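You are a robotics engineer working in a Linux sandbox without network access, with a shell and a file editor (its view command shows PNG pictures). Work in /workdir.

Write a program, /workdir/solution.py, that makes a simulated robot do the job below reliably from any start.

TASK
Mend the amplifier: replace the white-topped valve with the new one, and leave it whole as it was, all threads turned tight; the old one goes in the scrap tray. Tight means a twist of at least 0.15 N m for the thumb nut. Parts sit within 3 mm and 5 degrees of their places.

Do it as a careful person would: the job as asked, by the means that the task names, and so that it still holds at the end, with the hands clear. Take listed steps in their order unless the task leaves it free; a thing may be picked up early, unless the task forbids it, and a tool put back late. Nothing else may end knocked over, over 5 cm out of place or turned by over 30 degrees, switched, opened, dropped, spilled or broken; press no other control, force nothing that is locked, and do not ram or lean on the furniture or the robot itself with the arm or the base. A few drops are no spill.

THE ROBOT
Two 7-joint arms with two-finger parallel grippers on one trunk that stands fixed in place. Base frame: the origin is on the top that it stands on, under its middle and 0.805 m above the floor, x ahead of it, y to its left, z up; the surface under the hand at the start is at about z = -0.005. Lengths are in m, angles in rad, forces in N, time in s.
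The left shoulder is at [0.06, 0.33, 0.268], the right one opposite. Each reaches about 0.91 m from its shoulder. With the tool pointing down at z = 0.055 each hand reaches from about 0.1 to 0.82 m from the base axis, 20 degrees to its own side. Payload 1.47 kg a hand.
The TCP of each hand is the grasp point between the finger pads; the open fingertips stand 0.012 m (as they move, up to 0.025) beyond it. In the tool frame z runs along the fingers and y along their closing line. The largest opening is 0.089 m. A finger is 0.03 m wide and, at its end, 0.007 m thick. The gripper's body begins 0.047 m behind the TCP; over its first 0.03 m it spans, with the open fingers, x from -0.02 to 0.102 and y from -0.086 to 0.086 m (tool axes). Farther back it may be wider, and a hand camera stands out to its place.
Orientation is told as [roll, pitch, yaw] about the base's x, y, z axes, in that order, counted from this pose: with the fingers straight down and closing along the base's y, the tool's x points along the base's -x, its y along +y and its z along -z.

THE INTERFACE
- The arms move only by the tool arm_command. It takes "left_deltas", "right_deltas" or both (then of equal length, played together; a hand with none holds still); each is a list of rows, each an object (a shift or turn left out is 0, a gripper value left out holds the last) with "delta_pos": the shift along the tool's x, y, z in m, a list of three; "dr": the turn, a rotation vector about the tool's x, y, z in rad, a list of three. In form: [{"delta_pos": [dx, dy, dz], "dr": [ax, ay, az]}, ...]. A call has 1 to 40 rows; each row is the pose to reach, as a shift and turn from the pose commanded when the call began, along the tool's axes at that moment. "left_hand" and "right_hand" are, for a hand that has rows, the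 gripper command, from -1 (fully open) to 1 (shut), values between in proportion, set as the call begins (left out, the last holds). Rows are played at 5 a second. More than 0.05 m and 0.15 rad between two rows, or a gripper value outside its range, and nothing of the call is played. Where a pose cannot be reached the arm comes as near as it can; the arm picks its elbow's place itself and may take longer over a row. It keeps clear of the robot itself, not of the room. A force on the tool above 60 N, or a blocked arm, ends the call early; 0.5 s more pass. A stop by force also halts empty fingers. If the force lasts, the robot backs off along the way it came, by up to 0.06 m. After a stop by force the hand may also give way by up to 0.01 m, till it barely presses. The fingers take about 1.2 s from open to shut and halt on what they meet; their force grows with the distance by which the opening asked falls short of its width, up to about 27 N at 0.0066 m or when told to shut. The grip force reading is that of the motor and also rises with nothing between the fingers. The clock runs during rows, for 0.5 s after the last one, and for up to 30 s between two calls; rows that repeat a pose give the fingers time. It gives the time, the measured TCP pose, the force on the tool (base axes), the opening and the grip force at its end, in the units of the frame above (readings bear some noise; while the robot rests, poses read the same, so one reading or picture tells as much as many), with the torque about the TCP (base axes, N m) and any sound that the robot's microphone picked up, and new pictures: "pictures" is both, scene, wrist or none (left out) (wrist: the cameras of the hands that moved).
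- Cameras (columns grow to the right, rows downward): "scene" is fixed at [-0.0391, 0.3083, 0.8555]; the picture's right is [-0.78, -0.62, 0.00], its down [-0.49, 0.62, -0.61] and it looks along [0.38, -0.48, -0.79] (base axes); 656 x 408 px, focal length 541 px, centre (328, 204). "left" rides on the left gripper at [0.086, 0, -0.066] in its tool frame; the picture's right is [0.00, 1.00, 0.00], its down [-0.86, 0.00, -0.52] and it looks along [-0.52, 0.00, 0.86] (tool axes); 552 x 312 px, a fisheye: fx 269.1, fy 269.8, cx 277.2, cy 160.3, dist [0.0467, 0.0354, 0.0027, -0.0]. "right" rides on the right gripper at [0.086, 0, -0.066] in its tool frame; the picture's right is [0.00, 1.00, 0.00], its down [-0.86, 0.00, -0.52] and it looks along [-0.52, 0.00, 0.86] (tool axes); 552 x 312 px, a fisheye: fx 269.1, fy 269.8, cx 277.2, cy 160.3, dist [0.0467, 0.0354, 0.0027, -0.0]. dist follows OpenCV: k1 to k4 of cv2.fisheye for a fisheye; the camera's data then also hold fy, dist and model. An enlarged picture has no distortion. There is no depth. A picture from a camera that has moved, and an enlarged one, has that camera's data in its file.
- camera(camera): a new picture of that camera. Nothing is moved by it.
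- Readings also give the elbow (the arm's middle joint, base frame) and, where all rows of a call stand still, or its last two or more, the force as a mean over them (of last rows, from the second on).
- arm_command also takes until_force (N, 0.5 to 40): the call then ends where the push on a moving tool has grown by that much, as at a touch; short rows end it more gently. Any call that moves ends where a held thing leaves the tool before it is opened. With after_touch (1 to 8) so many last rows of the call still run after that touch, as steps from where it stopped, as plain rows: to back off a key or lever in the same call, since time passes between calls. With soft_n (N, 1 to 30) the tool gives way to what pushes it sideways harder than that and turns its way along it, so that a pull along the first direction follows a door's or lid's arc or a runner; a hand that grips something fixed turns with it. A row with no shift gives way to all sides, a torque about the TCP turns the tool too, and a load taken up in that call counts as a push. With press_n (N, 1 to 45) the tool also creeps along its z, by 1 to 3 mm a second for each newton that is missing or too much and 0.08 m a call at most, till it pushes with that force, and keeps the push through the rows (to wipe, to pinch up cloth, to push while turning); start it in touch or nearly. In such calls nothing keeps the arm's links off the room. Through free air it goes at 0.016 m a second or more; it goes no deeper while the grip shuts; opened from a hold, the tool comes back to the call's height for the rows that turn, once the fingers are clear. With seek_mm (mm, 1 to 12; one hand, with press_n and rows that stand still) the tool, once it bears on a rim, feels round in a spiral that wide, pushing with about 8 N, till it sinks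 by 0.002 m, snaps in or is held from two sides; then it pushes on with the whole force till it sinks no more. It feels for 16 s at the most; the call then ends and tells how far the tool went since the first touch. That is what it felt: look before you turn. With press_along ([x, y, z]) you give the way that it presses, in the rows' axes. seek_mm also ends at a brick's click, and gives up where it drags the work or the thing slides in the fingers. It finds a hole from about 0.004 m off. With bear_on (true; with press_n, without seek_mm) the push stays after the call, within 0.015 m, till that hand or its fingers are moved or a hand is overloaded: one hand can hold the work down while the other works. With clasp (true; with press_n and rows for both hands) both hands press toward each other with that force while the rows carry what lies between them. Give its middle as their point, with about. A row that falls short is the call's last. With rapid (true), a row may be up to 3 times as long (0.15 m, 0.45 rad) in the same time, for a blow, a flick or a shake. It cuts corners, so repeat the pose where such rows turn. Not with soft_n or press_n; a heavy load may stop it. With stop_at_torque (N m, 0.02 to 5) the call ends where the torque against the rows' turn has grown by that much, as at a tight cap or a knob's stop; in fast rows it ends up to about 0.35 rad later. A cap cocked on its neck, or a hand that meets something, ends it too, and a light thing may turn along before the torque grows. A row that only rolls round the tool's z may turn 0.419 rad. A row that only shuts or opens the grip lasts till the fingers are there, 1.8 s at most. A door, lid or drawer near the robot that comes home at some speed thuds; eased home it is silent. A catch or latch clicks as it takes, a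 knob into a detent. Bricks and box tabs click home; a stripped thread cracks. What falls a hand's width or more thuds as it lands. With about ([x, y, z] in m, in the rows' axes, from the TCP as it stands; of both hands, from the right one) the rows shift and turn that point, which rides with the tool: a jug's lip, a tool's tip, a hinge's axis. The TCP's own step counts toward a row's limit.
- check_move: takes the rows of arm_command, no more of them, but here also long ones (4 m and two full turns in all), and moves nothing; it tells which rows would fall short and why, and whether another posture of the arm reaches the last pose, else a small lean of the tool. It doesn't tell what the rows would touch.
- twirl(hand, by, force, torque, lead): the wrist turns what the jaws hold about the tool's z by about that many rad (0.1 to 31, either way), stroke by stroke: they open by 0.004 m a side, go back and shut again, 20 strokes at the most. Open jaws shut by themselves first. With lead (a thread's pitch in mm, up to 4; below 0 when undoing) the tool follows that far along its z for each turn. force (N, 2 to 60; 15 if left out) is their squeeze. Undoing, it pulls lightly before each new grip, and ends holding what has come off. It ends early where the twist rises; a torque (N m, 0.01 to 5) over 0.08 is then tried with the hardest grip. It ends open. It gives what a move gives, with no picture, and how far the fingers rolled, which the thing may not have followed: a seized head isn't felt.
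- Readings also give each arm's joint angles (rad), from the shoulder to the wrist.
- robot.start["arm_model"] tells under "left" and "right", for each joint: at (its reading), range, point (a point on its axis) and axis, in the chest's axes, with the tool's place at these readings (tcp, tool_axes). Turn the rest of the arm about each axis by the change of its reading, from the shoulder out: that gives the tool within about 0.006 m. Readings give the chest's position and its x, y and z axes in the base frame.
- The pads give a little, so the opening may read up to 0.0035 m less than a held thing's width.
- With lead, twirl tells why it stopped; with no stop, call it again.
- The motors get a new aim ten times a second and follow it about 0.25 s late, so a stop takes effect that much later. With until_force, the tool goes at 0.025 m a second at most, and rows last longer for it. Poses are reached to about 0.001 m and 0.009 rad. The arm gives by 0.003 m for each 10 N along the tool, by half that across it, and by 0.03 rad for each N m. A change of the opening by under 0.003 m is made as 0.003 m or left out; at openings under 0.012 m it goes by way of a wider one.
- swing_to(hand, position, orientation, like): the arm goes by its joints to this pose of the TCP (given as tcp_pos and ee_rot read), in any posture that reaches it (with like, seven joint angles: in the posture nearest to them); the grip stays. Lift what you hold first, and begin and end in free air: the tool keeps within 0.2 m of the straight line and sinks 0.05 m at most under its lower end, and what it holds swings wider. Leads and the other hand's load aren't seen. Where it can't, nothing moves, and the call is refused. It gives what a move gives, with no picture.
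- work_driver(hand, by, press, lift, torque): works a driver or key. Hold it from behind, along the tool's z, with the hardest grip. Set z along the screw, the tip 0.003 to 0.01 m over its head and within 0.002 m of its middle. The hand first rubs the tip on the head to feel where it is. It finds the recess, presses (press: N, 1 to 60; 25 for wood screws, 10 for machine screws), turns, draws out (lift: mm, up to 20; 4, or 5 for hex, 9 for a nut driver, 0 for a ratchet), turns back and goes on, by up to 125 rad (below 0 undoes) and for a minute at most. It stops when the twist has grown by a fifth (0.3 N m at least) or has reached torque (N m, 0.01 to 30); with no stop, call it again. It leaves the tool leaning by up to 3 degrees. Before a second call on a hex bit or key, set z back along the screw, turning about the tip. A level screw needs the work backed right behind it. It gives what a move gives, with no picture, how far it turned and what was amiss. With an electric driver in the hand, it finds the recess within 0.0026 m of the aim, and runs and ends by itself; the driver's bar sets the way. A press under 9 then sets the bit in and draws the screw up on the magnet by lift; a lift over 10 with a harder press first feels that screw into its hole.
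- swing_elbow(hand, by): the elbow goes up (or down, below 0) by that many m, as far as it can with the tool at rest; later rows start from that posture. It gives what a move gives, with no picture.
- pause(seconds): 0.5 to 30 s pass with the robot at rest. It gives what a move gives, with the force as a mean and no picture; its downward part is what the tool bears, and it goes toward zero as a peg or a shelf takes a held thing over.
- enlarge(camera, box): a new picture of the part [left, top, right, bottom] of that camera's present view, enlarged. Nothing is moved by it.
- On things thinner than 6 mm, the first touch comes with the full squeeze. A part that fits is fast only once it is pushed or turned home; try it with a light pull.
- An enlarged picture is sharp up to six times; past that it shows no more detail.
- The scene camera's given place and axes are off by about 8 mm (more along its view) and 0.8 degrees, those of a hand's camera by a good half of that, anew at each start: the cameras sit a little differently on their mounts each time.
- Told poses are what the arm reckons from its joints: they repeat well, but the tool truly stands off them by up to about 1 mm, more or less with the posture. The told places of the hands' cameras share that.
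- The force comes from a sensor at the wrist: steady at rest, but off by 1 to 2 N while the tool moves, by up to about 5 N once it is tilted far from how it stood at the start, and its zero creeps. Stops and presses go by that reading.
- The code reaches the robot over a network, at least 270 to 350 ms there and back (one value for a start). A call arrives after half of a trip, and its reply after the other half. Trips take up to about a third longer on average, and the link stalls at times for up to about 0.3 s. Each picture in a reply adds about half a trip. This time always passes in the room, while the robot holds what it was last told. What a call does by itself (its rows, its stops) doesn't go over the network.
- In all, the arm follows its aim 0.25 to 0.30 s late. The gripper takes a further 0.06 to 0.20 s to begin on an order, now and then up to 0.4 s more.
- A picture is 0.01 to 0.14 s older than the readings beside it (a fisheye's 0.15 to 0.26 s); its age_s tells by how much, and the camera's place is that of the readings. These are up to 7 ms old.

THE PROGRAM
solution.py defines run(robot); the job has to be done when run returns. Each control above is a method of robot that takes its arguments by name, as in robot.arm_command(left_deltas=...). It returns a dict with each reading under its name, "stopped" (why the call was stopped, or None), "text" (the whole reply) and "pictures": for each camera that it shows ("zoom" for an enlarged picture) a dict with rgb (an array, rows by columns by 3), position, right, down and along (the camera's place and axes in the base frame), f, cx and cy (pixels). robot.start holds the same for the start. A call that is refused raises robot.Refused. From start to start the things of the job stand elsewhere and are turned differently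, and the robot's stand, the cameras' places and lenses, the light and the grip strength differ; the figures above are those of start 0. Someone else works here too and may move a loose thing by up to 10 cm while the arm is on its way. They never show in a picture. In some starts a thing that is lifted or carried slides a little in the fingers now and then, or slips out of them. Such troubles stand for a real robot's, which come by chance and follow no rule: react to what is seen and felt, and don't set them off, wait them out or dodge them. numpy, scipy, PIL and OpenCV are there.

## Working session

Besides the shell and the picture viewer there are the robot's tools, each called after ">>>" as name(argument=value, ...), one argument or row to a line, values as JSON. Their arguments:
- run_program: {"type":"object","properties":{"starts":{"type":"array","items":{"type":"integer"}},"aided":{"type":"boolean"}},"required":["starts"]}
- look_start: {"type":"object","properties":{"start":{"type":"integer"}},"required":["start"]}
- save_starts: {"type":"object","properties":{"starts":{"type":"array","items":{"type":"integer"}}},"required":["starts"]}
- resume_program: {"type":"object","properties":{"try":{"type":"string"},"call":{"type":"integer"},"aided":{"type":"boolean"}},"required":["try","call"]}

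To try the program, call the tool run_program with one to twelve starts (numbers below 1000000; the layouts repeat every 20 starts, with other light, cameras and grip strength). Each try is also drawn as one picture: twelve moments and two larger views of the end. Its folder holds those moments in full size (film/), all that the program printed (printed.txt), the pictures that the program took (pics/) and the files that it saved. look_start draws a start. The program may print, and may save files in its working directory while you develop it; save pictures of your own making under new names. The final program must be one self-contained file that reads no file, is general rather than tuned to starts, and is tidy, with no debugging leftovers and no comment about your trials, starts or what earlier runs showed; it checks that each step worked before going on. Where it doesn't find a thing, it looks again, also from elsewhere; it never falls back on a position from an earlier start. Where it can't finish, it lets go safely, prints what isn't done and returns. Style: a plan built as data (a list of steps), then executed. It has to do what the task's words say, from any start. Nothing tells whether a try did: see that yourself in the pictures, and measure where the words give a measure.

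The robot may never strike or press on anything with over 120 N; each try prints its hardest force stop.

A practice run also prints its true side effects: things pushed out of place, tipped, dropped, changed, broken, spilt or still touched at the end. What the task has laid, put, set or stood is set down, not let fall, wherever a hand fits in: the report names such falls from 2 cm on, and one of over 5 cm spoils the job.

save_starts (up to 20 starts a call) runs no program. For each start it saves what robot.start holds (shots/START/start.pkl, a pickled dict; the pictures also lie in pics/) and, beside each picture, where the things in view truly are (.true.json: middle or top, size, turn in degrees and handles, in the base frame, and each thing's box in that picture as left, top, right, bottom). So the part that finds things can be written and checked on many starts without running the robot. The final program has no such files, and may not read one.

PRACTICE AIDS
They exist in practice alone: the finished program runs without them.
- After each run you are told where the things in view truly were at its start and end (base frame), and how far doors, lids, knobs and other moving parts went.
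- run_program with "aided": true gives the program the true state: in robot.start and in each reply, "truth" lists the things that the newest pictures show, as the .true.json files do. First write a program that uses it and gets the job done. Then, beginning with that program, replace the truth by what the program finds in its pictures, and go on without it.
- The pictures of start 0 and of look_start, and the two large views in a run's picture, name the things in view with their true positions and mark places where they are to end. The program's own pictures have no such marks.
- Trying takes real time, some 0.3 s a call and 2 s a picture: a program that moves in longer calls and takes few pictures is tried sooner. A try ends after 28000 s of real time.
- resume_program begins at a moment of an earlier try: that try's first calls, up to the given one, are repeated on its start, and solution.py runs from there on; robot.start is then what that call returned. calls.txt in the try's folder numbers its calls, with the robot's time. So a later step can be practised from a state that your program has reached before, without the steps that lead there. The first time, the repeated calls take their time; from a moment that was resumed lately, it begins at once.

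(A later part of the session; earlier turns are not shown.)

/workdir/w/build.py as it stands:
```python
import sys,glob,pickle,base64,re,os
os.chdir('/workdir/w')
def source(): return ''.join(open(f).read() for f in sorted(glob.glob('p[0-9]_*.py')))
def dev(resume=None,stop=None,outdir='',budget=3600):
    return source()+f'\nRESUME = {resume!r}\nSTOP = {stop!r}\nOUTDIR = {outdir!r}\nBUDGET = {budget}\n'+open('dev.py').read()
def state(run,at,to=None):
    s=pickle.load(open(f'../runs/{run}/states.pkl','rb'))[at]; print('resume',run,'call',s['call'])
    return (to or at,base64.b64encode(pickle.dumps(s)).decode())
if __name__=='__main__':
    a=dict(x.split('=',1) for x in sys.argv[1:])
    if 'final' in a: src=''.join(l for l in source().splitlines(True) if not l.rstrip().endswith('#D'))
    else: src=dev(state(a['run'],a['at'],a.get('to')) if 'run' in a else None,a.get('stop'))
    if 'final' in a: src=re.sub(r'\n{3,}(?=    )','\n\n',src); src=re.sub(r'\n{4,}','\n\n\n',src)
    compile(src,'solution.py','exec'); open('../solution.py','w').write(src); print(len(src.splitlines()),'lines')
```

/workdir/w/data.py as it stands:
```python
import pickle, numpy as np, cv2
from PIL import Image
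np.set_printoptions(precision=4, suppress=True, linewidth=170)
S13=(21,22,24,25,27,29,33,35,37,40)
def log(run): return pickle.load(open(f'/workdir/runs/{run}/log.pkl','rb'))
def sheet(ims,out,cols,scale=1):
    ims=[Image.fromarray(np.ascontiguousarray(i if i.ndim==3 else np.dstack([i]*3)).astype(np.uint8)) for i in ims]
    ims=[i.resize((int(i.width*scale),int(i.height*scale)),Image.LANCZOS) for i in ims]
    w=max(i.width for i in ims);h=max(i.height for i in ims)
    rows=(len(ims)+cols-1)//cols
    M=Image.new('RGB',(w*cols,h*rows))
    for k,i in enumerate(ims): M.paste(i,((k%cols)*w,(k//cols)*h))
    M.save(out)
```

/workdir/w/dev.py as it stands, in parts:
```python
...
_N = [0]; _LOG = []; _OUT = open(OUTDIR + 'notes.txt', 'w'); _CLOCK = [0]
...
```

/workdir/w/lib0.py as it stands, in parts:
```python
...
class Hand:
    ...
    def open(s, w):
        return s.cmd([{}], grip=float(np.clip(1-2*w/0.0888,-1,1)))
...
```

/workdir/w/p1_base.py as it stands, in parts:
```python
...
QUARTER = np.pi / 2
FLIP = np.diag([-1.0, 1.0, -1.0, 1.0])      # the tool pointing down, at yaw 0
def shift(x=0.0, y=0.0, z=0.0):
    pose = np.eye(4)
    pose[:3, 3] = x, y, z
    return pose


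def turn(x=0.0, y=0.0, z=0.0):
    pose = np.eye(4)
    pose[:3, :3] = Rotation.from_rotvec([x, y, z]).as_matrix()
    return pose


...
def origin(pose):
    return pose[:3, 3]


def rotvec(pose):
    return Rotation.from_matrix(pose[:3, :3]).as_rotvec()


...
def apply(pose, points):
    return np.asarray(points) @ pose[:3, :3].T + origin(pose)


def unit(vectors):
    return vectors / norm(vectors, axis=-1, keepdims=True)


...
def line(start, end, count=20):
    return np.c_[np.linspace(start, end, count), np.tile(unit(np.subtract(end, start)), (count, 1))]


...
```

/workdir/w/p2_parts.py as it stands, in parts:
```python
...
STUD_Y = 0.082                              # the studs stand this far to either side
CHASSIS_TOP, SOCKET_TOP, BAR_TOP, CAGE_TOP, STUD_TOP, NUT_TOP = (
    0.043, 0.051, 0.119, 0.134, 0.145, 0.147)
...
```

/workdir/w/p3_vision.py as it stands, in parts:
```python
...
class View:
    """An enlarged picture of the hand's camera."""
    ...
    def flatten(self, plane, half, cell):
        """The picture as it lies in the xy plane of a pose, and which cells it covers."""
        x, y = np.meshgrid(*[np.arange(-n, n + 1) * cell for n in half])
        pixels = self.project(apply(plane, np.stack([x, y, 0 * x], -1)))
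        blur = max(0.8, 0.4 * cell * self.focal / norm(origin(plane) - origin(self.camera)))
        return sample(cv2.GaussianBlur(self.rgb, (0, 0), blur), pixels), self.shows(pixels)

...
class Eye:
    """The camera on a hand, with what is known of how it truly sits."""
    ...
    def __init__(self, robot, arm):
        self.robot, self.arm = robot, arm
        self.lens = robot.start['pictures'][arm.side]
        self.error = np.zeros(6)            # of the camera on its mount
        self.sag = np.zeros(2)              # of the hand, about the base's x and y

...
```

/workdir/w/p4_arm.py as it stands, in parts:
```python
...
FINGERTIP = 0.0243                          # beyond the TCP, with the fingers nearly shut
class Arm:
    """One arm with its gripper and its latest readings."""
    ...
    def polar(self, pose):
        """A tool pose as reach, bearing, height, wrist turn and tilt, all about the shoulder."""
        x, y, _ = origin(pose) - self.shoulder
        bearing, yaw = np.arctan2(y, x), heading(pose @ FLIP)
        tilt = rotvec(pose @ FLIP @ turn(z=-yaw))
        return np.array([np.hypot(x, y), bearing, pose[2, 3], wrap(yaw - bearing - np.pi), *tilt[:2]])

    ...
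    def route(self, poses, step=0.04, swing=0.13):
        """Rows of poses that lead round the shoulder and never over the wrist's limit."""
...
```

```bash
cd /workdir/runs && for s in 100 108 115 119; do grep -E "amplifier [0-9]|calibration| amp " 014_start$s/notes.txt | cut -c1-220; done; sed -n '1,200p' 014_start100/notes.txt | sed 's/  */ /g' | cut -c1-210 | sed -n '3,9p;30,46p;62,76p;128,175p'
```

```text
[3 6.0] amplifier 0.8085 [0.2964 0.0561 0.138 ] -0.025
[28 56.7] calibration [  1.9238   8.6307  12.73     1.0835   9.6373   2.3765   2.5333  -0.3116 309.0457 144.1742 151.2999 308.1788 -19.7434 151.0594] 0.0678
[28 56.7] amp [0.3086 0.0622 0.0036] -0.0053 0.1513 0.1376
[3 6.6] amplifier 0.8348 [0.318  0.0928 0.138 ] 0.125
[28 56.1] calibration [ 10.7922   0.4195   3.3199   3.0097  -2.0685   3.4117  -5.6671   6.3973 307.6496 184.859  149.7996 326.5338  22.262  149.1783] 0.091
[28 56.1] amp [0.3171 0.1036 0.0016] 0.1156 0.1498 0.1356
[3 5.3] amplifier 0.7035 [0.3387 0.0055 0.138 ] -0.025
[28 55.9] calibration [  1.7848   1.8864  -1.4844   0.7054  -7.322    1.4171  -1.8102  -4.195  344.369   86.872  146.4995 338.5468 -76.7699 147.5027] 0.0797
[28 55.9] amp [ 0.3415  0.0051 -0.0007] -0.0356 0.1465 0.1333
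[3 6.0] amplifier 0.6545 [0.2867 0.0463 0.138 ] 0.05
[28 57.7] calibration [  4.0118   4.4556  -2.4289  -7.5092  -1.4837  -3.6862   2.9657  -1.5137 287.4826 131.3044 147.3001 298.9076 -32.63   147.8448] 0.0895
[28 57.7] amp [ 0.2932  0.0493 -0.0008] 0.0696 0.1473 0.1332
[1 3.9] ===== find the amplifier
[2 6.0] . l [0.2997 0.0799 0.3798] e [-0.3 -0.1 -0.2] [0. 0. 0.] w 0.0888 F [0.4 0.3 0. ] T [-0.04 0.07 0.01] q [ 1.2 -0.5 -0.3 2. -0.1 1.6 -2.2] 
[3 6.0] amplifier 0.8085 [0.2964 0.0561 0.138 ] -0.025
[3 6.0] ===== calibrate the camera
[4 11.0] . l [0.2964 0.0562 0.2737] e [-0. 0.1 -0.3] [ 4. -4. 0.] w 0.0888 F [0.5 0.3 0. ] T [-0.04 0.08 0. ] q [ 1. -0.4 -0.1 2.3 -0. 1.2 -0.7] 
[5 11.0] nut 0.9588 1.0 [0.3128 0.1303 0.1575]
[6 11.0] nut 0.9733 1.0 [ 0.3114 -0.034 0.1581]
[27 56.7] . l [0.3132 0.1364 0.1959] e [-0.3 0.8 -0.4] [ 0. 0. -0.] w 0.0888 F [ 0.2 0.3 -0.3] T [-0.04 0.03 0. ] q [ 1.3 -0.6 -0.6 2.6 -0.3 1.1 -2. ] 
[28 56.7] nut 0.7909 0.9328 [0.2963 0.1377 0.1574]
[28 56.7] calibration [ 1.9238 8.6307 12.73 1.0835 9.6373 2.3765 2.5333 -0.3116 309.0457 144.1742 151.2999 308.1788 -19.7434 151.0594] 0.0678
[28 56.7] amp [0.3086 0.0622 0.0036] -0.0053 0.1513 0.1376
[28 56.7] ===== undo the left nut
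[29 59.1] . l [0.309 0.1444 0.2001] e [-0. 0.2 -0.5] [-1. -2. 0.] w 0.0501 F [ 0.5 0.4 -0.3] T [-0.05 0.06 -0.01] q [ 1.2 -0.6 -0.5 2.6 -0.3 1.1 -2. ] 
[30 59.1] nut 0.795 0.9206 [0.3092 0.1441 0.1512]
[31 61.2] . l [0.3091 0.1444 0.2 ] e [ 0.1 0.2 -0.6] [ 0. -2. 0.] w 0.0381 F [ 0.7 0.4 -0.4] T [-0.05 0.09 -0.01] q [ 1.2 -0.6 -0.5 2.6 -0.3 1.1 -2. ] 
[32 63.5] . l [0.3089 0.1443 0.1659] e [-0.3 0.2 -0.3] [0. 0. 0.] w 0.0381 F [ 0.1 0.4 -0.1] T [-0.05 0.02 0. ] q [ 1.2 -0.6 -0.6 2.7 -0.4 1. -2. ] {'until_force': 5} 
[33 64.8] . l [0.309 0.1442 0.1662] e [-0.2 0.1 0. ] [-1. -2. 0.] w 0.0381 F [ 0.2 0.4 -0.2] T [-0.06 0.03 0. ] q [ 1.2 -0.6 -0.6 2.7 -0.4 1. -2. ] 
[34 66.5] . l [0.309 0.1441 0.1661] e [-0.2 -0. -0.1] [-2. -0. 0.] w 0.0227 F [ 0.2 0.1 -0.1] T [-0.07 0.02 -0.01] q [ 1.2 -0.6 -0.6 2.7 -0.4 1. -2. ] 
[35 70.4] . l [0.3092 0.1442 0.1669] e [0. 0.1 0. ] [-0. 2. 0.] w 0.0227 F [-0.3 -0.1 -0.2] T [ 0. -0.04 0.02] q [ 0.4 -0.5 0.3 2.7 0.1 1. 2.1] 
[36 71.9] . l [0.3091 0.1442 0.1669] e [-0.1 0.1 -2. ] [0. 0. 0.] w 0.0227 F [ 1.3 -1.1 -5.9] T [-0.02 -0.07 0. ] q [ 0.4 -0.5 0.3 2.7 0.1 1. 2.1] 
[36 71.9] pull -0.2 [ 1.3 -1.1 -5.9] 0.1669
[37 73.0] . l [0.3091 0.1442 0.1669] e [-0.1 0.1 0. ] [0. 0. 0.] w 0.0227 F [-1. 0.6 -0.2] T [ 0.02 -0.03 -0.01] q [ 0.4 -0.5 0.3 2.7 0.1 1. 2.1] 
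[38 77.4] . l [0.3093 0.144 0.167 ] e [ 0.1 -0.1 0.1] [-2. -0. -2.] w 0.0339 F [ 0.3 0.2 -0.1] T [-0.04 0.05 0. ] q [ 1.2 -0.6 -0.6 2.7 -0.4 1. -2. ] 
[39 81.9] . l [0.3092 0.1443 0.1674] e [ 0. 0.2 -0.2] [-0. 2. 3.] w 0.0232 F [-0.4 1. 0.8] T [-0.04 0.01 0.02] q [ 0.4 -0.5 0.3 2.7 0.1 1. 2.1] 
[52 117.6] . l [0.3091 0.144 0.1693] e [-0.1 -0.1 -2.5] [-2. -2. -1.] w 0.0232 F [ 2.4 -1.3 -4.5] T [-0.08 -0.02 0.02] q [ 0.4 -0.5 0.3 2.7 0.2 1. 2.1] 
[52 117.6] pull 0.3 [ 2.4 -1.3 -4.5] 0.1693
[53 118.7] . l [0.3091 0.144 0.1693] e [-0.1 -0.1 -0.5] [-2. -0. -2.] w 0.0232 F [ 0.4 0.4 -0.2] T [-0.07 0.04 0.02] q [ 0.4 -0.5 0.3 2.7 0.2 1. 2.1] 
[54 123.0] . l [0.309 0.1445 0.1693] e [-0.2 0.4 -0.5] [-2. -0. -1.] w 0.0344 F [ 0.3 0.5 -0.1] T [-0.07 0.04 0. ] q [ 1.2 -0.6 -0.6 2.7 -0.4 1. -2. ] 
[55 127.5] . l [0.3092 0.1443 0.1702] e [ 0. 0.2 -0.3] [-0. 3. 5.] w 0.0224 F [0.4 0.3 0.5] T [-0.08 0.09 -0.01] q [ 0.4 -0.5 0.3 2.7 0.2 1. 2.1] 
[56 129.0] . l [0.3092 0.1443 0.1702] e [ 0. 0.2 -2.3] [-0. 3. 3.] w 0.0224 F [ 2.6 -1.2 -4.3] T [-0.1 0.08 0.02] q [ 0.4 -0.5 0.3 2.7 0.2 1. 2.1] 
[56 129.0] pull 0.5 [ 2.6 -1.2 -4.3] 0.1702
[57 130.1] . l [0.3092 0.1443 0.1702] e [ 0. 0.2 -0.3] [2. 5. 2.] w 0.0224 F [0.5 0.4 0. ] T [-0.06 0.14 0.03] q [ 0.4 -0.5 0.3 2.7 0.2 1. 2.1] 
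[58 134.5] . l [0.3085 0.1442 0.1703] e [-0.7 0.1 -0.2] [ 0. -2. -5.] w 0.0336 F [ 0.3 0.4 -0.2] T [-0.06 0.04 0. ] q [ 1.2 -0.6 -0.6 2.7 -0.3 1. -2. ] 
[59 139.0] . l [0.3092 0.1444 0.1712] e [0. 0.3 0. ] [-2. -0. 0.] w 0.0216 F [0. 0.4 0.2] T [-0.07 0.02 -0.03] q [ 0.4 -0.5 0.3 2.7 0.2 1. 2.1] 
[60 140.5] . l [0.3092 0.1444 0.1713] e [ 0. 0.3 -1.9] [-2. -0. 0.] w 0.0216 F [ 1.7 -0.7 -5.6] T [-0.1 -0.01 0. ] q [ 0.4 -0.5 0.3 2.7 0.2 1. 2.1] 
[60 140.5] pull 0.2 [ 1.7 -0.7 -5.6] 0.1713
[61 141.7] . l [0.3092 0.1444 0.1713] e [0. 0.3 0.1] [-2. -0. -2.] w 0.0216 F [-0.6 0.9 -0.2] T [-0.04 0.05 -0.01] q [ 0.4 -0.5 0.3 2.7 0.2 1. 2.1] 
[62 146.0] . l [0.3088 0.1442 0.1707] e [-0.4 0.1 -0.5] [-3. -1. -5.] w 0.0336 F [ 0.3 0.6 -0.1] T [-0.09 0.06 0. ] q [ 1.2 -0.6 -0.6 2.7 -0.4 1. -2. ] 
[63 150.3] . l [0.3094 0.1442 0.1716] e [ 0.2 0.1 -0.3] [-0. 2. 3.] w 0.0227 F [ 0. 1. -0.1] T [-0.07 0.06 -0.01] q [ 0.4 -0.5 0.3 2.7 0.2 1. 2.1] 
[108 268.3] . l [ 0.3082 -0.0193 0.1711] e [-1.4 0.8 -0.8] [-1. -1. -4.] w 0.0232 F [0.5 0.2 0.1] T [-0.03 0.12 -0.03] q [ 0.4 -0.1 0.5 2.3 0. 0.9 2.2] 
[109 269.8] . l [ 0.3082 -0.0193 0.1711] e [-1.4 0.8 -2.8] [-1. -1. -4.] w 0.0232 F [ 1.6 -1.2 -5.5] T [-0.06 0.07 0.02] q [ 0.4 -0.1 0.5 2.3 0. 0.9 2.2] 
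[109 269.8] pull 0.1 [ 1.6 -1.2 -5.5] 0.1711
[110 270.9] . l [ 0.3082 -0.0193 0.1711] e [-1.4 0.8 -0.8] [-1. -1. -6.] w 0.0232 F [ 0. 0.9 -0.1] T [-0.01 0.13 0.02] q [ 0.4 -0.1 0.5 2.3 0. 0.9 2.2] 
[111 275.2] . l [ 0.3081 -0.0192 0.1709] e [-1.5 0.9 -1. ] [ 1. -2. -7.] w 0.0344 F [ 0.7 0.4 -0.3] T [-0.05 0.11 0. ] q [ 0.6 -0.1 0.4 2.3 0. 0.9 -2.3] 
[112 279.8] . l [ 0.308 -0.0194 0.1718] e [-1.6 0.7 -0.8] [ 1. -1. 1.] w 0.0227 F [ 0.7 0.4 -0.1] T [-0.06 0.12 0.01] q [ 0.4 -0.1 0.5 2.3 0. 0.9 2.2] 
[113 281.2] . l [ 0.3078 -0.0196 0.1738] e [-1.8 0.5 -0.8] [-1. -3. -2.] w 0.0227 F [ 0.7 0.1 -0.1] T [-0.02 0.11 0. ] q [ 0.4 -0.1 0.5 2.3 0. 0.9 2.2] 
[113 281.2] pull -0.1 [ 0.7 0.1 -0.1] 0.1738
[114 283.3] . l [ 0.308 -0.0193 0.1923] e [-1.6 0.8 -0.3] [-1. -3. -2.] w 0.0227 F [ 0.3 0.2 -0.4] T [-0.02 0.06 0. ] q [ 0.4 -0.1 0.5 2.3 0.1 1. 2.2] {'until_force': 5} 
[116 289.1] . l [0.3491 0.3082 0.0462] e [-0.8 1.2 -0.4] [-0. -2. -1.] w 0.0227 F [ 0.6 0.1 -0.1] T [0. 0.09 0.01] q [ 0.4 -0.2 -0.3 2.9 -0.2 0.5 0.2] 
[117 291.9] . l [0.3501 0.3075 0.0311] e [ 0.2 0.5 14.5] [-0. -2. -1.] w 0.0227 F [ 0.9 0.1 -0.2] T [-0.02 0.13 0. ] q [ 0.4 -0.1 -0.4 2.9 -0.1 0.4 0.2] {'until_force': 3} ["stopped in row 9 (left hand): the fo
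[118 293.3] . l [0.3501 0.3075 0.031 ] e [ 0. 0. -0.1] [-0. -0. -0.] w 0.0375 F [0.8 0.1 0. ] T [0. 0.12 0. ] q [ 0.4 -0.1 -0.4 2.9 -0.1 0.4 0.2] 
[119 294.9] . l [0.35 0.3076 0.0714] e [-0.1 0.1 0.3] [ 2. -0. 0.] w 0.0375 F [ 0.3 0.3 -0.2] T [-0.04 0.06 -0.01] q [ 0.4 -0.3 -0.3 2.9 -0.2 0.6 0.2] 
[120 294.9] ===== take the cage off
[121 300.7] . l [0.3076 0.0626 0.1986] e [-1. 0.4 0. ] [ 0. 0. -4.] w 0.0888 F [0.5 0.3 0.1] T [-0.03 0.09 0. ] q [ 0.9 -0.3 -0.1 2.5 -0. 1. -0.7] 
[125 304.0] . l [0.308 0.0621 0.1986] e [-0.6 -0.1 0. ] [ 0. 0. -4.] w 0.068 F [0.5 0.2 0.1] T [-0.02 0.08 0. ] q [ 0.9 -0.3 -0.1 2.5 -0. 1. -0.7] 
[126 307.5] . l [0.3074 0.062 0.1348] e [-1.2 -0.2 0.2] [ 0. 2. -4.] w 0.068 F [ 0.8 0.2 -0.1] T [-0.02 0.13 0.01] q [ 0.9 -0.2 -0.1 2.6 -0. 0.8 -0.7] {'until_force': 5} 
[127 308.8] . l [0.3075 0.0619 0.135 ] e [-1.1 -0.3 0.4] [ 0. 0. -4.] w 0.068 F [ 0.7 0.2 -0.1] T [-0.03 0.11 0. ] q [ 0.9 -0.2 -0.1 2.6 -0. 0.8 -0.7] 
[128 310.1] . l [0.3088 0.0618 0.1349] e [-0.5 -0.6 0.5] [ 0. 0. -6.] w 0.068 F [ 0.6 0.2 -0.2] T [-0.02 0.1 0. ] q [ 0.9 -0.2 -0.1 2.6 -0. 0.8 -0.7] 
[129 311.4] . l [0.3088 0.0628 0.1339] e [-0.4 0.1 -0.3] [ 0. 2. -8.] w 0.068 F [ 0.7 0.1 -0.2] T [-0.01 0.11 0.01] q [ 0.9 -0.2 -0.1 2.6 -0. 0.8 -0.7] 
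[130 312.7] . l [0.3084 0.0615 0.135 ] e [-0.7 -0.8 0.4] [ 0. 1. -1.] w 0.068 F [ 0.9 0.1 -0.4] T [-0.01 0.13 0. ] q [ 0.9 -0.2 -0.1 2.6 -0. 0.8 -0.7] 
[131 314.1] . l [0.309 0.063 0.1349] e [-0.2 0.3 0.5] [ 0. 1. -5.] w 0.068 F [ 0.8 0. -0.4] T [0.01 0.13 0. ] q [ 0.9 -0.2 -0.1 2.6 -0. 0.8 -0.7] 
[132 315.4] . l [0.3085 0.0618 0.1345] e [-0.5 -0.5 0.3] [ 0. 1. -7.] w 0.068 F [ 1. 0.1 -0.2] T [-0.02 0.15 -0.01] q [ 0.9 -0.2 -0.1 2.6 -0. 0.8 -0.7] 
[133 316.7] . l [0.3085 0.0619 0.1345] e [-0.5 -0.6 0.3] [ 0. 3. -2.] w 0.068 F [ 1. 0.3 -0.1] T [-0.05 0.15 0. ] q [ 0.9 -0.2 -0.1 2.6 -0. 0.8 -0.7] 
[134 318.9] . l [0.3085 0.0618 0.1346] e [-0.5 -0.7 0.4] [ 0. 1. -2.] w 0.054 F [ 1.1 0. -0.2] T [-0.15 0.12 0.01] q [ 0.9 -0.2 -0.1 2.6 -0. 0.8 -0.7] 
[135 324.4] . l [0.3082 0.0623 0.2483] e [-0.8 -0.2 0.1] [ 0. 1. -2.] w 0.054 F [ 1. 0.3 -1.4] T [-0.04 0.15 0. ] q [ 0.9 -0.4 -0.1 2.3 -0. 1.2 -0.7] {'until_force': 12} 
[139 330.8] . l [0.3146 0.3773 0.1075] e [-0.7 0.1 0.9] [-0. -2. -3.] w 0.054 F [ 0.4 0.3 -1.4] T [-0.04 0.07 -0.01] q [ 0.2 -0.6 -0.4 2.9 -0.3 0.8 0.1] 
[140 333.6] . l [0.315 0.3769 0.0917] e [-0.3 -0.3 15.1] [-0. -2. -5.] w 0.054 F [ 0.1 0.1 -0.2] T [0.01 0.03 0. ] q [ 0.2 -0.6 -0.5 2.9 -0.3 0.7 0.1] {'until_force': 3} ["stopped in row 10 (left hand): the for
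[141 335.1] . l [0.315 0.3769 0.0917] e [0. 0. 0.] [ 0. -0. -0.] w 0.068 F [0.6 0.1 0. ] T [ 0. 0.1 -0.01] q [ 0.2 -0.6 -0.5 2.9 -0.3 0.7 0.1] 
[142 336.9] . l [0.3156 0.3769 0.1321] e [0.6 0. 0.4] [ 0. -0. -0.] w 0.0683 F [0.7 0.1 0. ] T [ 0. 0.1 -0.01] q [ 0.2 -0.7 -0.4 2.9 -0.3 0.9 0.1] 
[143 336.9] ===== take the bar off
[144 342.3] . l [0.3101 0.0622 0.1986] e [ 1.5 -0. 0. ] [-4. 3. 3.] w 0.0888 F [0.5 0.1 0. ] T [0.01 0.07 0. ] q [ 0.9 -0.3 -0.1 2.4 -0. 1. -0.7] 
[148 345.9] . l [0.3101 0.0624 0.1986] e [1.5 0.2 0. ] [-4. 3. 5.] w 0.0356 F [ 0.4 0.2 -0.1] T [-0.01 0.06 0. ] q [ 0.9 -0.3 -0.1 2.4 -0. 1. -0.7] 
[149 349.2] . l [0.3097 0.0622 0.1404] e [ 1.1 -0. -0.2] [-4. 3. 5.] w 0.0356 F [ 0.9 0.1 -0.1] T [ 0. 0.14 -0.01] q [ 0.9 -0.2 -0.1 2.5 -0. 0.8 -0.7] {'until_force': 5} 
[150 350.5] . l [0.3097 0.0622 0.1406] e [ 1.1 -0. 0. ] [-4. 3. 5.] w 0.0356 F [0.8 0. 0. ] T [ 0. 0.12 -0.01] q [ 0.9 -0.2 -0.1 2.5 -0. 0.8 -0.7] 
[151 351.8] . l [0.3096 0.0621 0.1405] e [ 1.6 -0.1 -0.1] [ 3. 4. -2.] w 0.0356 F [ 0.8 -0.2 0. ] T [ 0.03 0.13 -0.01] q [ 0.9 -0.2 -0.1 2.5 -0. 0.8 -0.7] 
[152 353.1] . l [0.3087 0.0626 0.1405] e [ 1.3 0.3 -0.2] [6. 5. 5.] w 0.0356 F [ 0.9 0. -0.1] T [0.01 0.13 0. ] q [ 0.9 -0.2 -0.1 2.5 -0. 0.8 -0.7] 
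[153 354.4] . l [0.3088 0.0624 0.1405] e [ 1.5 0.3 -0.2] [-1. -1. -1.] w 0.0356 F [0.7 0.2 0. ] T [-0.03 0.11 -0.01] q [ 0.9 -0.2 -0.1 2.6 -0. 0.8 -0.7] 
[154 356.1] . l [0.3088 0.0624 0.1404] e [ 1.5 0.3 -0.3] [-1. -1. -1.] w 0.0221 F [ 0.7 0.2 -0.1] T [-0.04 0.11 -0.01] q [ 0.9 -0.2 -0.1 2.6 -0. 0.8 -0.7] 
[155 359.0] . l [0.3092 0.0623 0.1867] e [ 1.9 0.2 -0. ] [-1. -1. -0.] w 0.0221 F [ 0.9 0.4 -0.6] T [-0.05 0.14 0. ] q [ 0.9 -0.3 -0.1 2.5 -0. 1. -0.7] {'until_force': 12} 
[159 366.0] . l [0.3101 0.2527 0.0444] e [ 0.5 0.5 -0.2] [6. 5. 2.] w 0.0221 F [ 0.6 0.3 -0.2] T [-0.03 0.1 0. ] q [ 0.4 -0.3 -0.1 3. -0.1 0.5 0.4] 
[160 368.6] . l [0.3104 0.2528 0.03 ] e [ 0.8 0.6 15.4] [6. 5. 2.] w 0.0221 F [0.6 0.3 0.2] T [-0.02 0.08 0. ] q [ 0.4 -0.2 -0.1 3. -0.1 0.4 0.3] {'until_force': 3} ["stopped in row 9 (left hand): the force on 
[161 370.1] . l [0.3104 0.2528 0.0299] e [ 0. 0. -0.1] [-0. 0. 0.] w 0.0364 F [0.7 0.1 0. ] T [ 0. 0.12 -0.01] q [ 0.4 -0.2 -0.1 3. -0.1 0.4 0.3] 
[162 371.9] . l [0.3101 0.2528 0.0706] e [-0.3 0. 0.6] [0. 0. 0.] w 0.0364 F [ 0.7 0.1 -0.2] T [-0.01 0.09 -0.01] q [ 0.4 -0.4 -0.1 3. -0.1 0.6 0.4] 
[163 371.9] ===== peek
[164 377.7] . l [0.3078 0.0628 0.1997] e [-0.8 0.6 1.1] [-2. -4. 1.] w 0.0888 F [ 0.6 -0.2 0.2] T [ 0.04 0.1 -0.01] q [ 0.9 -0.3 -0.1 2.5 -0. 1. -0.7] 
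[169 382.1] . l [ 0.3075 -0.0369 0.3047] e [-0.6 0.9 1.1] [-7. -2. 1.] w 0.0888 F [ 0.9 -0.1 0.2] T [0.02 0.13 0. ] q [ 0.9 -0.1 0.1 2. 0. 1.3 -0.6] 
```

```bash
cd /workdir/w && cat > off.py <<'E'
"""offline access to a run: M = module, views by call number"""
import sys,os,pickle,types,numpy as np,cv2
sys.path.insert(0,'/workdir/w')
from data import sheet
import build
from PIL import Image
os.makedirs('/tmp/o',exist_ok=True); os.system('rm -f /tmp/o/*')
M=types.ModuleType('M'); sys.modules['M']=M; exec(compile(build.dev(outdir='/tmp/o/'),'dev','exec'),M.__dict__)
globals().update({k:v for k,v in vars(M).items() if not k.startswith('__')})
class Run:
    def __init__(s,name):
        s.name=name; s.dir=f'/workdir/runs/{name}/'; s.log=pickle.load(open(s.dir+'log.pkl','rb')); s.states=pickle.load(open(s.dir+'states.pkl','rb'))
        s.by={r['n']:(n,k,r) for n,k,r in s.log}; s.n0=s.log[0][2]['n']
        last=list(s.states.values())[-1]; s.eye=Eye.__new__(Eye); s.eye.error,s.eye.sag=last['eye']; s.amp=last['job']['amp']
        s.zooms=[r['n'] for n,k,r in s.log if n=='enlarge']
        s.files=dict(zip(s.zooms,sorted([f for f in os.listdir(s.dir+'pics') if f.endswith('zoom.png')],key=lambda f:int(f.split('_')[0]))[-len(s.zooms):]))
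    def view(s,n):
        M._N[0]=n
        return View(s.eye,dict(s.by[n][2]['pictures']['zoom'],rgb=np.array(Image.open(s.dir+'pics/'+s.files[n]).convert('RGB'))))
    def step(s,aim):
        ks=list(s.states); a=s.states[aim]['call']; i=ks.index(aim); b=s.states[ks[i+1]]['call'] if i+1<len(ks) else 1e9
        return [n for n in s.zooms if a<n<=b]
    def truth(s,n,name): return [t for t in s.by[n][2].get('truth') or [] if name in t['name']]
def bright(im): return np.clip(255*(np.asarray(im,float)/255)**0.65,0,255).astype(np.uint8)
def grid(view,plane,half,cell,every):
    im,cov=view.flatten(plane,(np.array(half)/cell).astype(int),cell); im=bright(im*cov[...,None]); h,w=im.shape[:2]; k=every/cell; o=im.copy()
    for i in range(-int(w/2/k),int(w/2/k)+1): cv2.line(o,(int(w//2+i*k),0),(int(w//2+i*k),h),(0,255,0) if i%5 else (255,255,0),1)
    for i in range(-int(h/2/k),int(h/2/k)+1): cv2.line(o,(0,int(h//2+i*k)),(w,int(h//2+i*k)),(0,255,0) if i%5 else (255,255,0),1)
    return (0.75*im+0.25*o).astype(np.uint8)
def ovs(d='/tmp/o/',sel=None):
    return [cv2.imread(d+f)[...,::-1] for f in sorted(os.listdir(d)) if f.startswith('ov_') and (sel is None or sel(int(f[3:7])))]
E
cat > t3.py <<'E'
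from off import *
R=Run('014_start108'); ims=[]
for st in ('take the cage off','take the bar off'):
    ims+=[bright(R.view(n).rgb) for n in R.step(st)]
ims+=[bright(R.view(n).rgb) for n in R.step('peek')+R.step('undo the left nut')[1:2]]
sheet(ims,'a.png',7,0.5)
E
python3 t3.py
```

```text
(no output)
```

View /workdir/w/a.png

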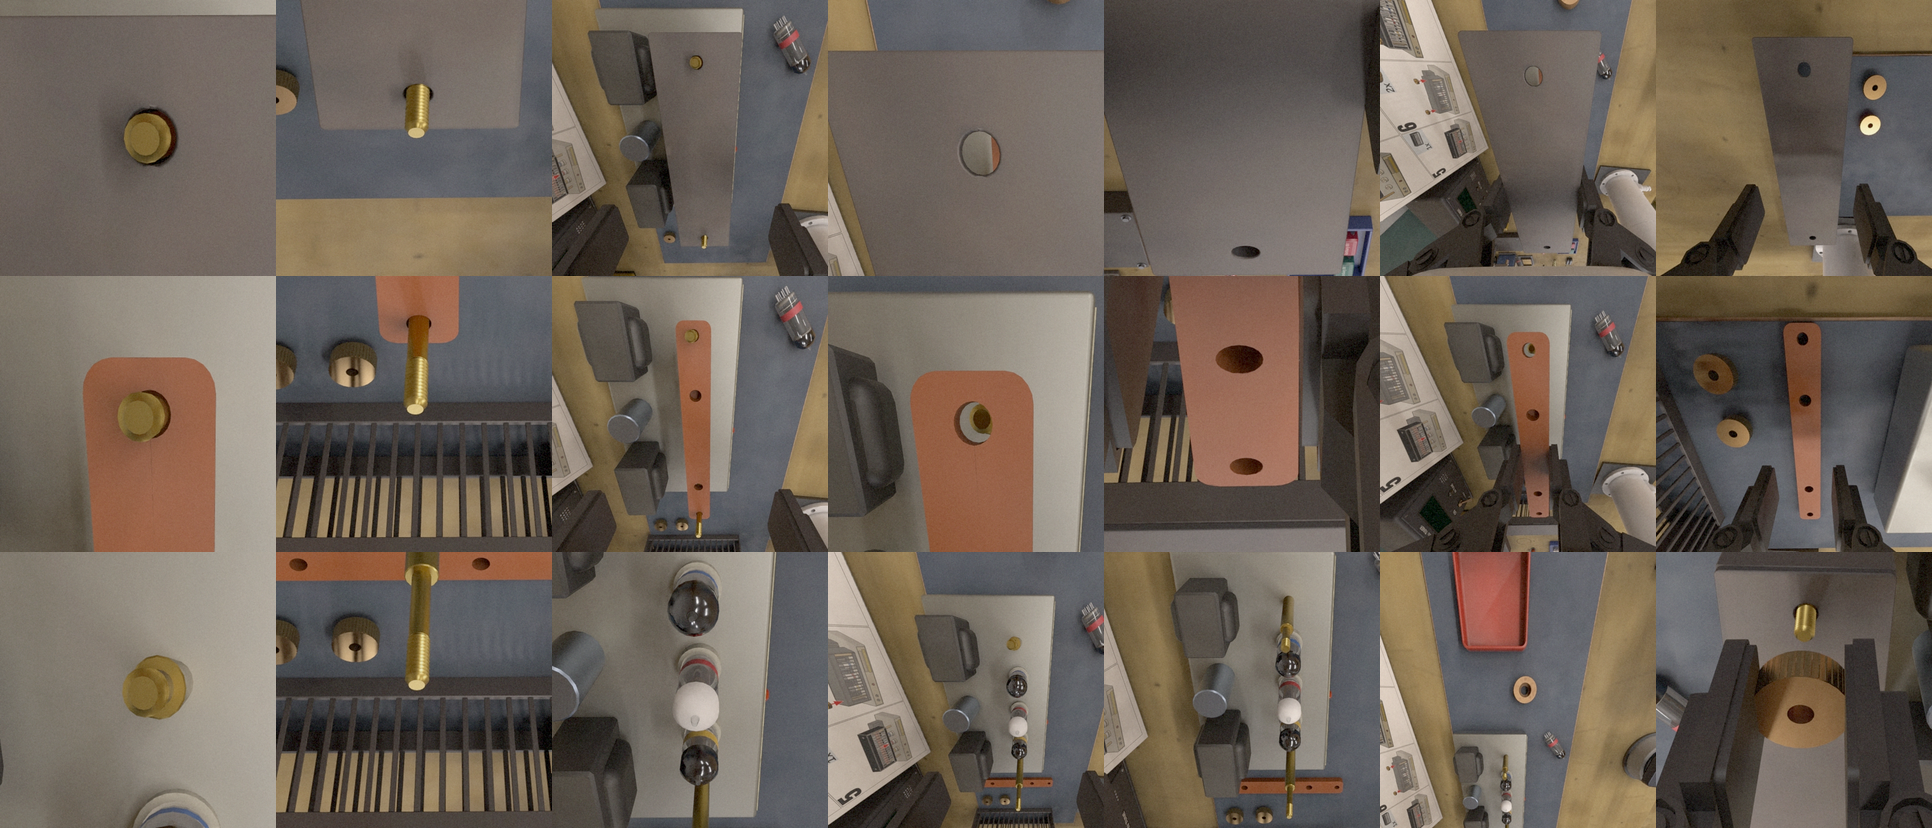

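```bash
cd /workdir/w && cat > t3.py <<'E'
from off import *
R=Run('014_start115'); A=R.amp; c=R.step('take the cage off'); b=R.step('take the bar off'); p=R.step('peek')
ims=[grid(R.view(c[0]),A@shift(0,-STUD_Y,STUD_TOP),(0.006,0.006),0.000025,0.001),
grid(R.view(c[1]),A@shift(0,STUD_Y,STUD_TOP),(0.006,0.006),0.000025,0.001),
grid(R.view(c[3]),R.view(c[3]).tool@FLIP@turn(z=-QUARTER)@shift(0,-STUD_Y,0.003),(0.018,0.018),0.000075,0.001),
grid(R.view(b[3]),R.view(b[3]).tool@FLIP@turn(z=-QUARTER)@shift(0,-STUD_Y,-0.018),(0.012,0.012),0.00005,0.001)]
for n,z in ((p[3],0.043),(p[3],0.10),(p[4],0.043),(p[4],0.10)):
    ims.append(grid(R.view(n),A@shift(0.05,-0.05,z),(0.096,0.096),0.0004,0.01))
sheet(ims,'a.png',4)
E
python3 t3.py
```

```text
(no output)
```

View /workdir/w/a.png

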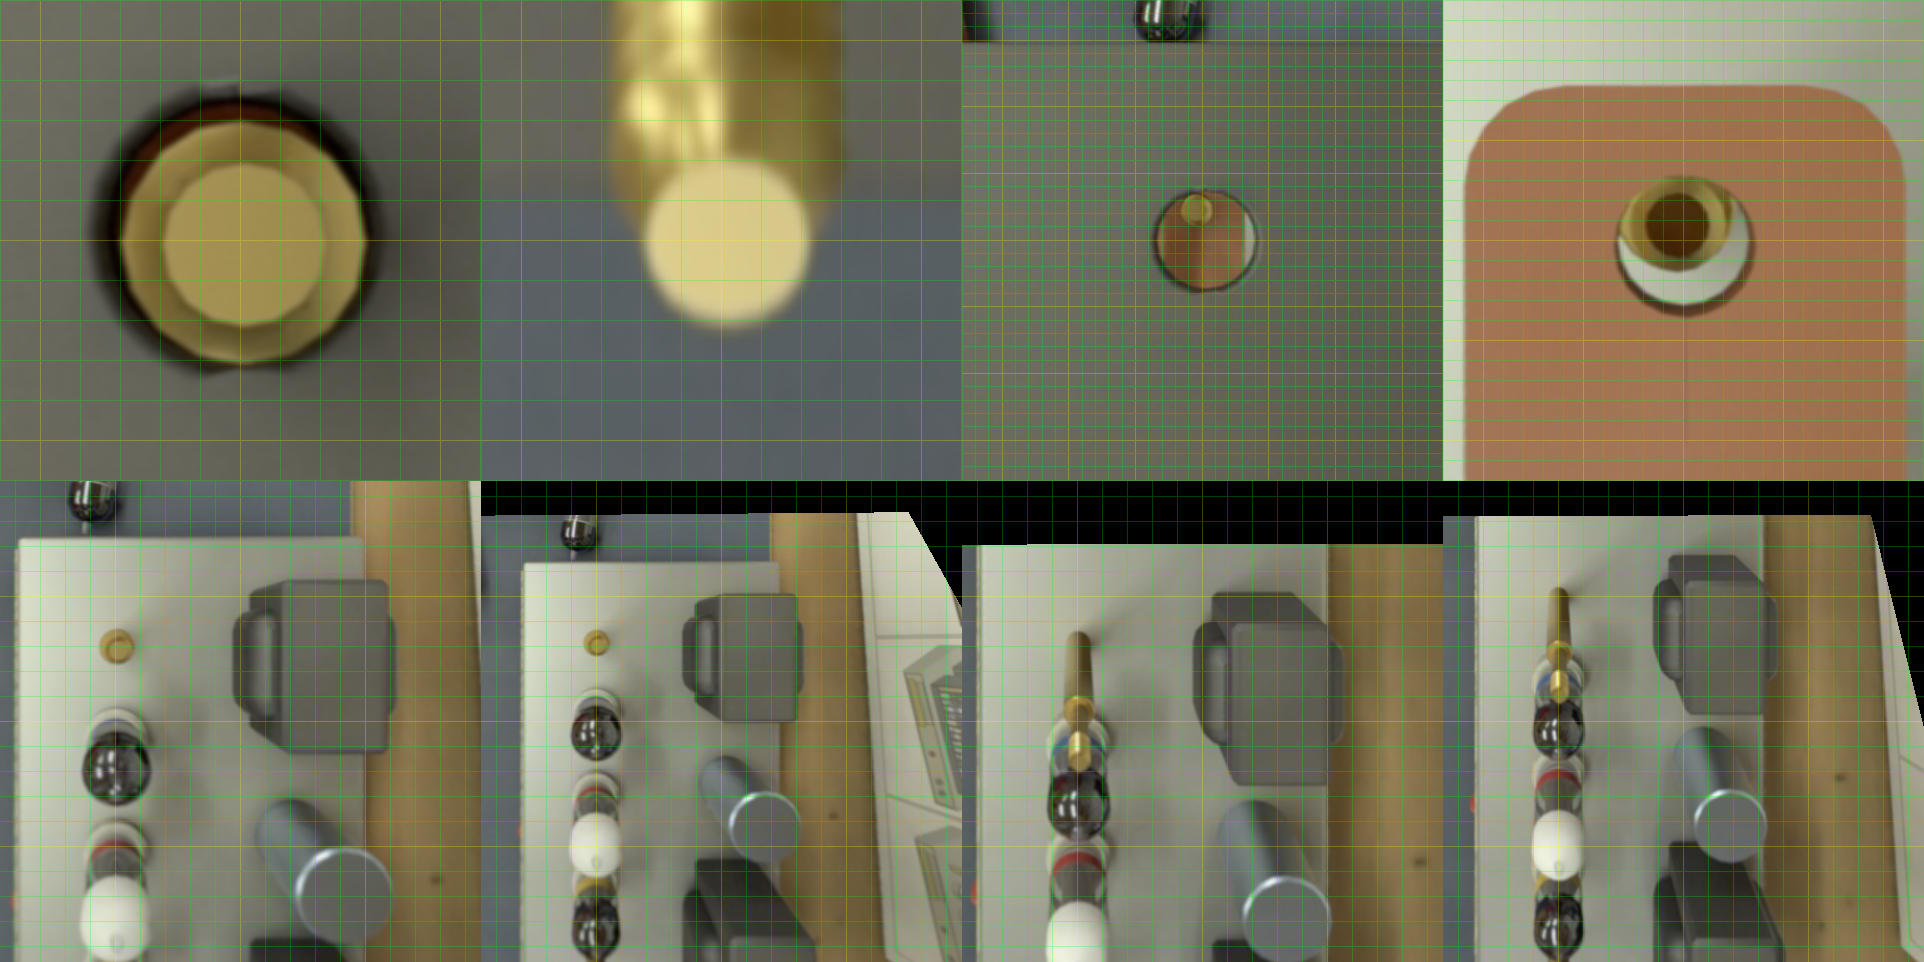

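```bash
cd /workdir/w && cat > ik.py <<'E'
from off import *
import json,glob
st=pickle.load(open('/workdir/shots/0/start.pkl','rb')); AM=st['arm_model']
def fk(q,side='left'):
    m=AM[side]; T=shift(z=0.268); P=[]
    for a,p,q0,qq in zip(m['axis'],m['point'],m['at'],q):
        P.append(apply(T,p)); T=T@shift(*p)@turn(*(unit(np.array(a))*(qq-q0)))@shift(*-np.array(p))
    E=shift(*m['tcp']); E[:3,:3]=np.array(m['tool_axes']).T
    return T@E,np.array(P)
def ik(T,q,side='left'):
    lo,hi=np.array(AM[side]['range']).T; q0=np.clip(q,lo+1e-3,hi-1e-3)
    def f(q):
        E=inv(T)@fk(q,side)[0]; return np.r_[origin(E),0.2*rotvec(E),1e-3*(q-q0)]
    r=least_squares(f,q0,bounds=(lo,hi)); return r.x,norm(r.fun[:6])
class FR: start=st
ARM=Arm(FR,'left')
def follow(T0,q,poses):
    ARM.aim=T0; q,_=ik(T0,q); worst=0
    for T in ARM.route(poses,0.1,0.4): q,e=ik(T,q); worst=max(worst,e)
    return q,worst
def vgrasp(valve,s,lean,side=1):
    h=FINGERTIP*np.cos(lean)+0.015*abs(np.sin(lean))-0.0095
    return valve@shift(0,s,h)@turn(x=-lean)@turn(z=side*QUARTER)@FLIP
if __name__=='__main__':
  for c in ((0.324,0.173,-2),(0.288,0.131,-7),(0.309,0.062,0)):
    A=shift(c[0],c[1],0.002)@turn(z=np.radians(c[2])); T0=A@shift(z=0.27)@turn(z=QUARTER)@FLIP; q0=np.array([0.9,-0.4,-0.1,2.3,0,1.2,-0.7])
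    for lean in (55,65):
        for al in (0,0.25,0.5):
            G=vgrasp(A@shift(z=SOCKET_TOP)@turn(z=al-QUARTER)@turn(x=QUARTER),0.046,np.radians(lean))
            q,e=follow(T0,q0,[shift(z=0.17)@G,G]); print(c,lean,al,q.round(2),round(e*1000,1),'J6',fk(q)[1][5].round(3),'elbow',fk(q)[1][3].round(2))
    for th in (-100,-120,-140):
        V=shift(*origin(A@shift(-0.09,min(0,0.08-c[1]),0.0105)))@turn(z=np.radians(th)-QUARTER); G=vgrasp(V,0.046,np.radians(65))
        q,e=follow(T0,q0,[shift(z=0.2)@G,G]); print('   relay',th,q.round(2),round(e*1000,1),'J6',fk(q)[1][5].round(3),'psi',ARM.polar(G)[3].round(2))
E
python3 ik.py
```

```text
(0.324, 0.173, -2) 55 0 [ 0.9  -0.63 -0.34  3.1  -1.43  0.5  -1.34] 0.0 J6 [0.183 0.252 0.311] elbow [-0.01  0.44  0.53]
(0.324, 0.173, -2) 55 0.25 [ 0.87 -0.51 -0.09  3.02 -1.17  0.6  -1.16] 0.0 J6 [0.179 0.212 0.319] elbow [0.   0.41 0.55]
(0.324, 0.173, -2) 55 0.5 [ 0.89 -0.39  0.01  2.91 -0.97  0.74 -1.  ] 0.0 J6 [0.184 0.174 0.325] elbow [0.02 0.38 0.56]
(0.324, 0.173, -2) 65 0 [ 0.92 -0.6  -0.4   3.05 -1.08  0.49 -1.7 ] 0.0 J6 [0.199 0.253 0.318] elbow [0.   0.44 0.54]
(0.324, 0.173, -2) 65 0.25 [ 0.92 -0.52 -0.25  2.99 -0.94  0.58 -1.46] 0.0 J6 [0.199 0.223 0.326] elbow [0.01 0.42 0.55]
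(0.324, 0.173, -2) 65 0.5 [ 0.91 -0.43 -0.15  2.91 -0.82  0.68 -1.25] 0.0 J6 [0.205 0.194 0.333] elbow [0.02 0.39 0.56]
   relay -100 [ 1.08  0.79  0.3   1.79 -0.51  1.74  3.05] 0.0 J6 [ 0.183 -0.15   0.2  ] psi 2.46
   relay -120 [ 1.07  0.73  0.45  1.99 -0.73  1.69  3.05] 0.0 J6 [ 0.106 -0.119  0.2  ] psi 2.14
   relay -140 [-0.4  -1.04  2.11  2.31  0.08  1.11  2.2 ] 0.0 J6 [-0.001 -0.031  0.172] psi 1.81
(0.288, 0.131, -7) 55 0 [ 0.95 -0.61 -0.1   3.1  -1.25  0.48 -1.31] 0.0 J6 [0.156 0.221 0.312] elbow [-0.01  0.43  0.54]
(0.288, 0.131, -7) 55 0.25 [ 0.97 -0.49  0.06  3.   -1.03  0.63 -1.13] 0.0 J6 [0.149 0.182 0.32 ] elbow [0.01 0.4  0.55]
(0.288, 0.131, -7) 55 0.5 [ 0.99 -0.36  0.12  2.89 -0.87  0.77 -0.97] 0.0 J6 [0.151 0.144 0.326] elbow [0.02 0.37 0.56]
(0.288, 0.131, -7) 65 0 [ 1.01 -0.59 -0.24  3.05 -0.95  0.49 -1.66] 0.0 J6 [0.174 0.221 0.32 ] elbow [0.01 0.44 0.54]
(0.288, 0.131, -7) 65 0.25 [ 1.02 -0.5  -0.12  2.98 -0.84  0.59 -1.42] 0.0 J6 [0.171 0.192 0.328] elbow [0.02 0.41 0.55]
(0.288, 0.131, -7) 65 0.5 [ 1.01 -0.41 -0.04  2.89 -0.73  0.7  -1.21] 0.0 J6 [0.174 0.162 0.334] elbow [0.03 0.39 0.56]
   relay -100 [ 1.23  0.74  0.19  1.86 -0.39  1.69  3.05] 0.0 J6 [ 0.145 -0.142  0.2  ] psi 2.55
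   relay -120 [ 1.25  0.68  0.34  2.03 -0.61  1.63  3.05] 0.0 J6 [ 0.068 -0.111  0.2  ] psi 2.24
   relay -140 [-0.25 -1.1   2.07  2.3   0.21  1.2   2.16] 0.0 J6 [-0.041 -0.022  0.169] psi 1.92
(0.309, 0.062, 0) 55 0 [ 0.99 -0.24  0.05  2.8  -1.17  0.55 -1.09] 0.0 J6 [0.179 0.129 0.321] elbow [0.05 0.34 0.57]
(0.309, 0.062, 0) 55 0.25 [ 1.01 -0.15  0.11  2.7  -0.98  0.72 -0.97] 0.0 J6 [0.174 0.092 0.326] elbow [0.06 0.32 0.57]
(0.309, 0.062, 0) 55 0.5 [ 1.03 -0.06  0.14  2.58 -0.83  0.88 -0.85] 0.0 J6 [0.179 0.056 0.33 ] elbow [0.07 0.3  0.56]
(0.309, 0.062, 0) 65 0 [ 1.03 -0.25 -0.08  2.78 -0.87  0.49 -1.44] 0.0 J6 [0.199 0.137 0.327] elbow [0.05 0.35 0.56]
(0.309, 0.062, 0) 65 0.25 [ 1.03 -0.18 -0.02  2.7  -0.76  0.63 -1.25] 0.0 J6 [0.197 0.108 0.333] elbow [0.06 0.33 0.57]
(0.309, 0.062, 0) 65 0.5 [ 1.03 -0.11  0.03  2.61 -0.66  0.75 -1.07] 0.0 J6 [0.202 0.079 0.338] elbow [0.07 0.31 0.57]
   relay -100 [ 1.25  0.82  0.15  1.71 -0.41  1.75  2.99] 0.0 J6 [ 0.167 -0.17   0.199] psi 2.52
   relay -120 [ 1.2   0.74  0.35  1.9  -0.67  1.69  3.01] 0.0 J6 [ 0.092 -0.139  0.199] psi 2.2
   relay -140 [ 1.09  0.7   0.6   2.13 -0.93  1.67  3.05] 0.0 J6 [ 0.033 -0.086  0.2  ] psi 1.88
```

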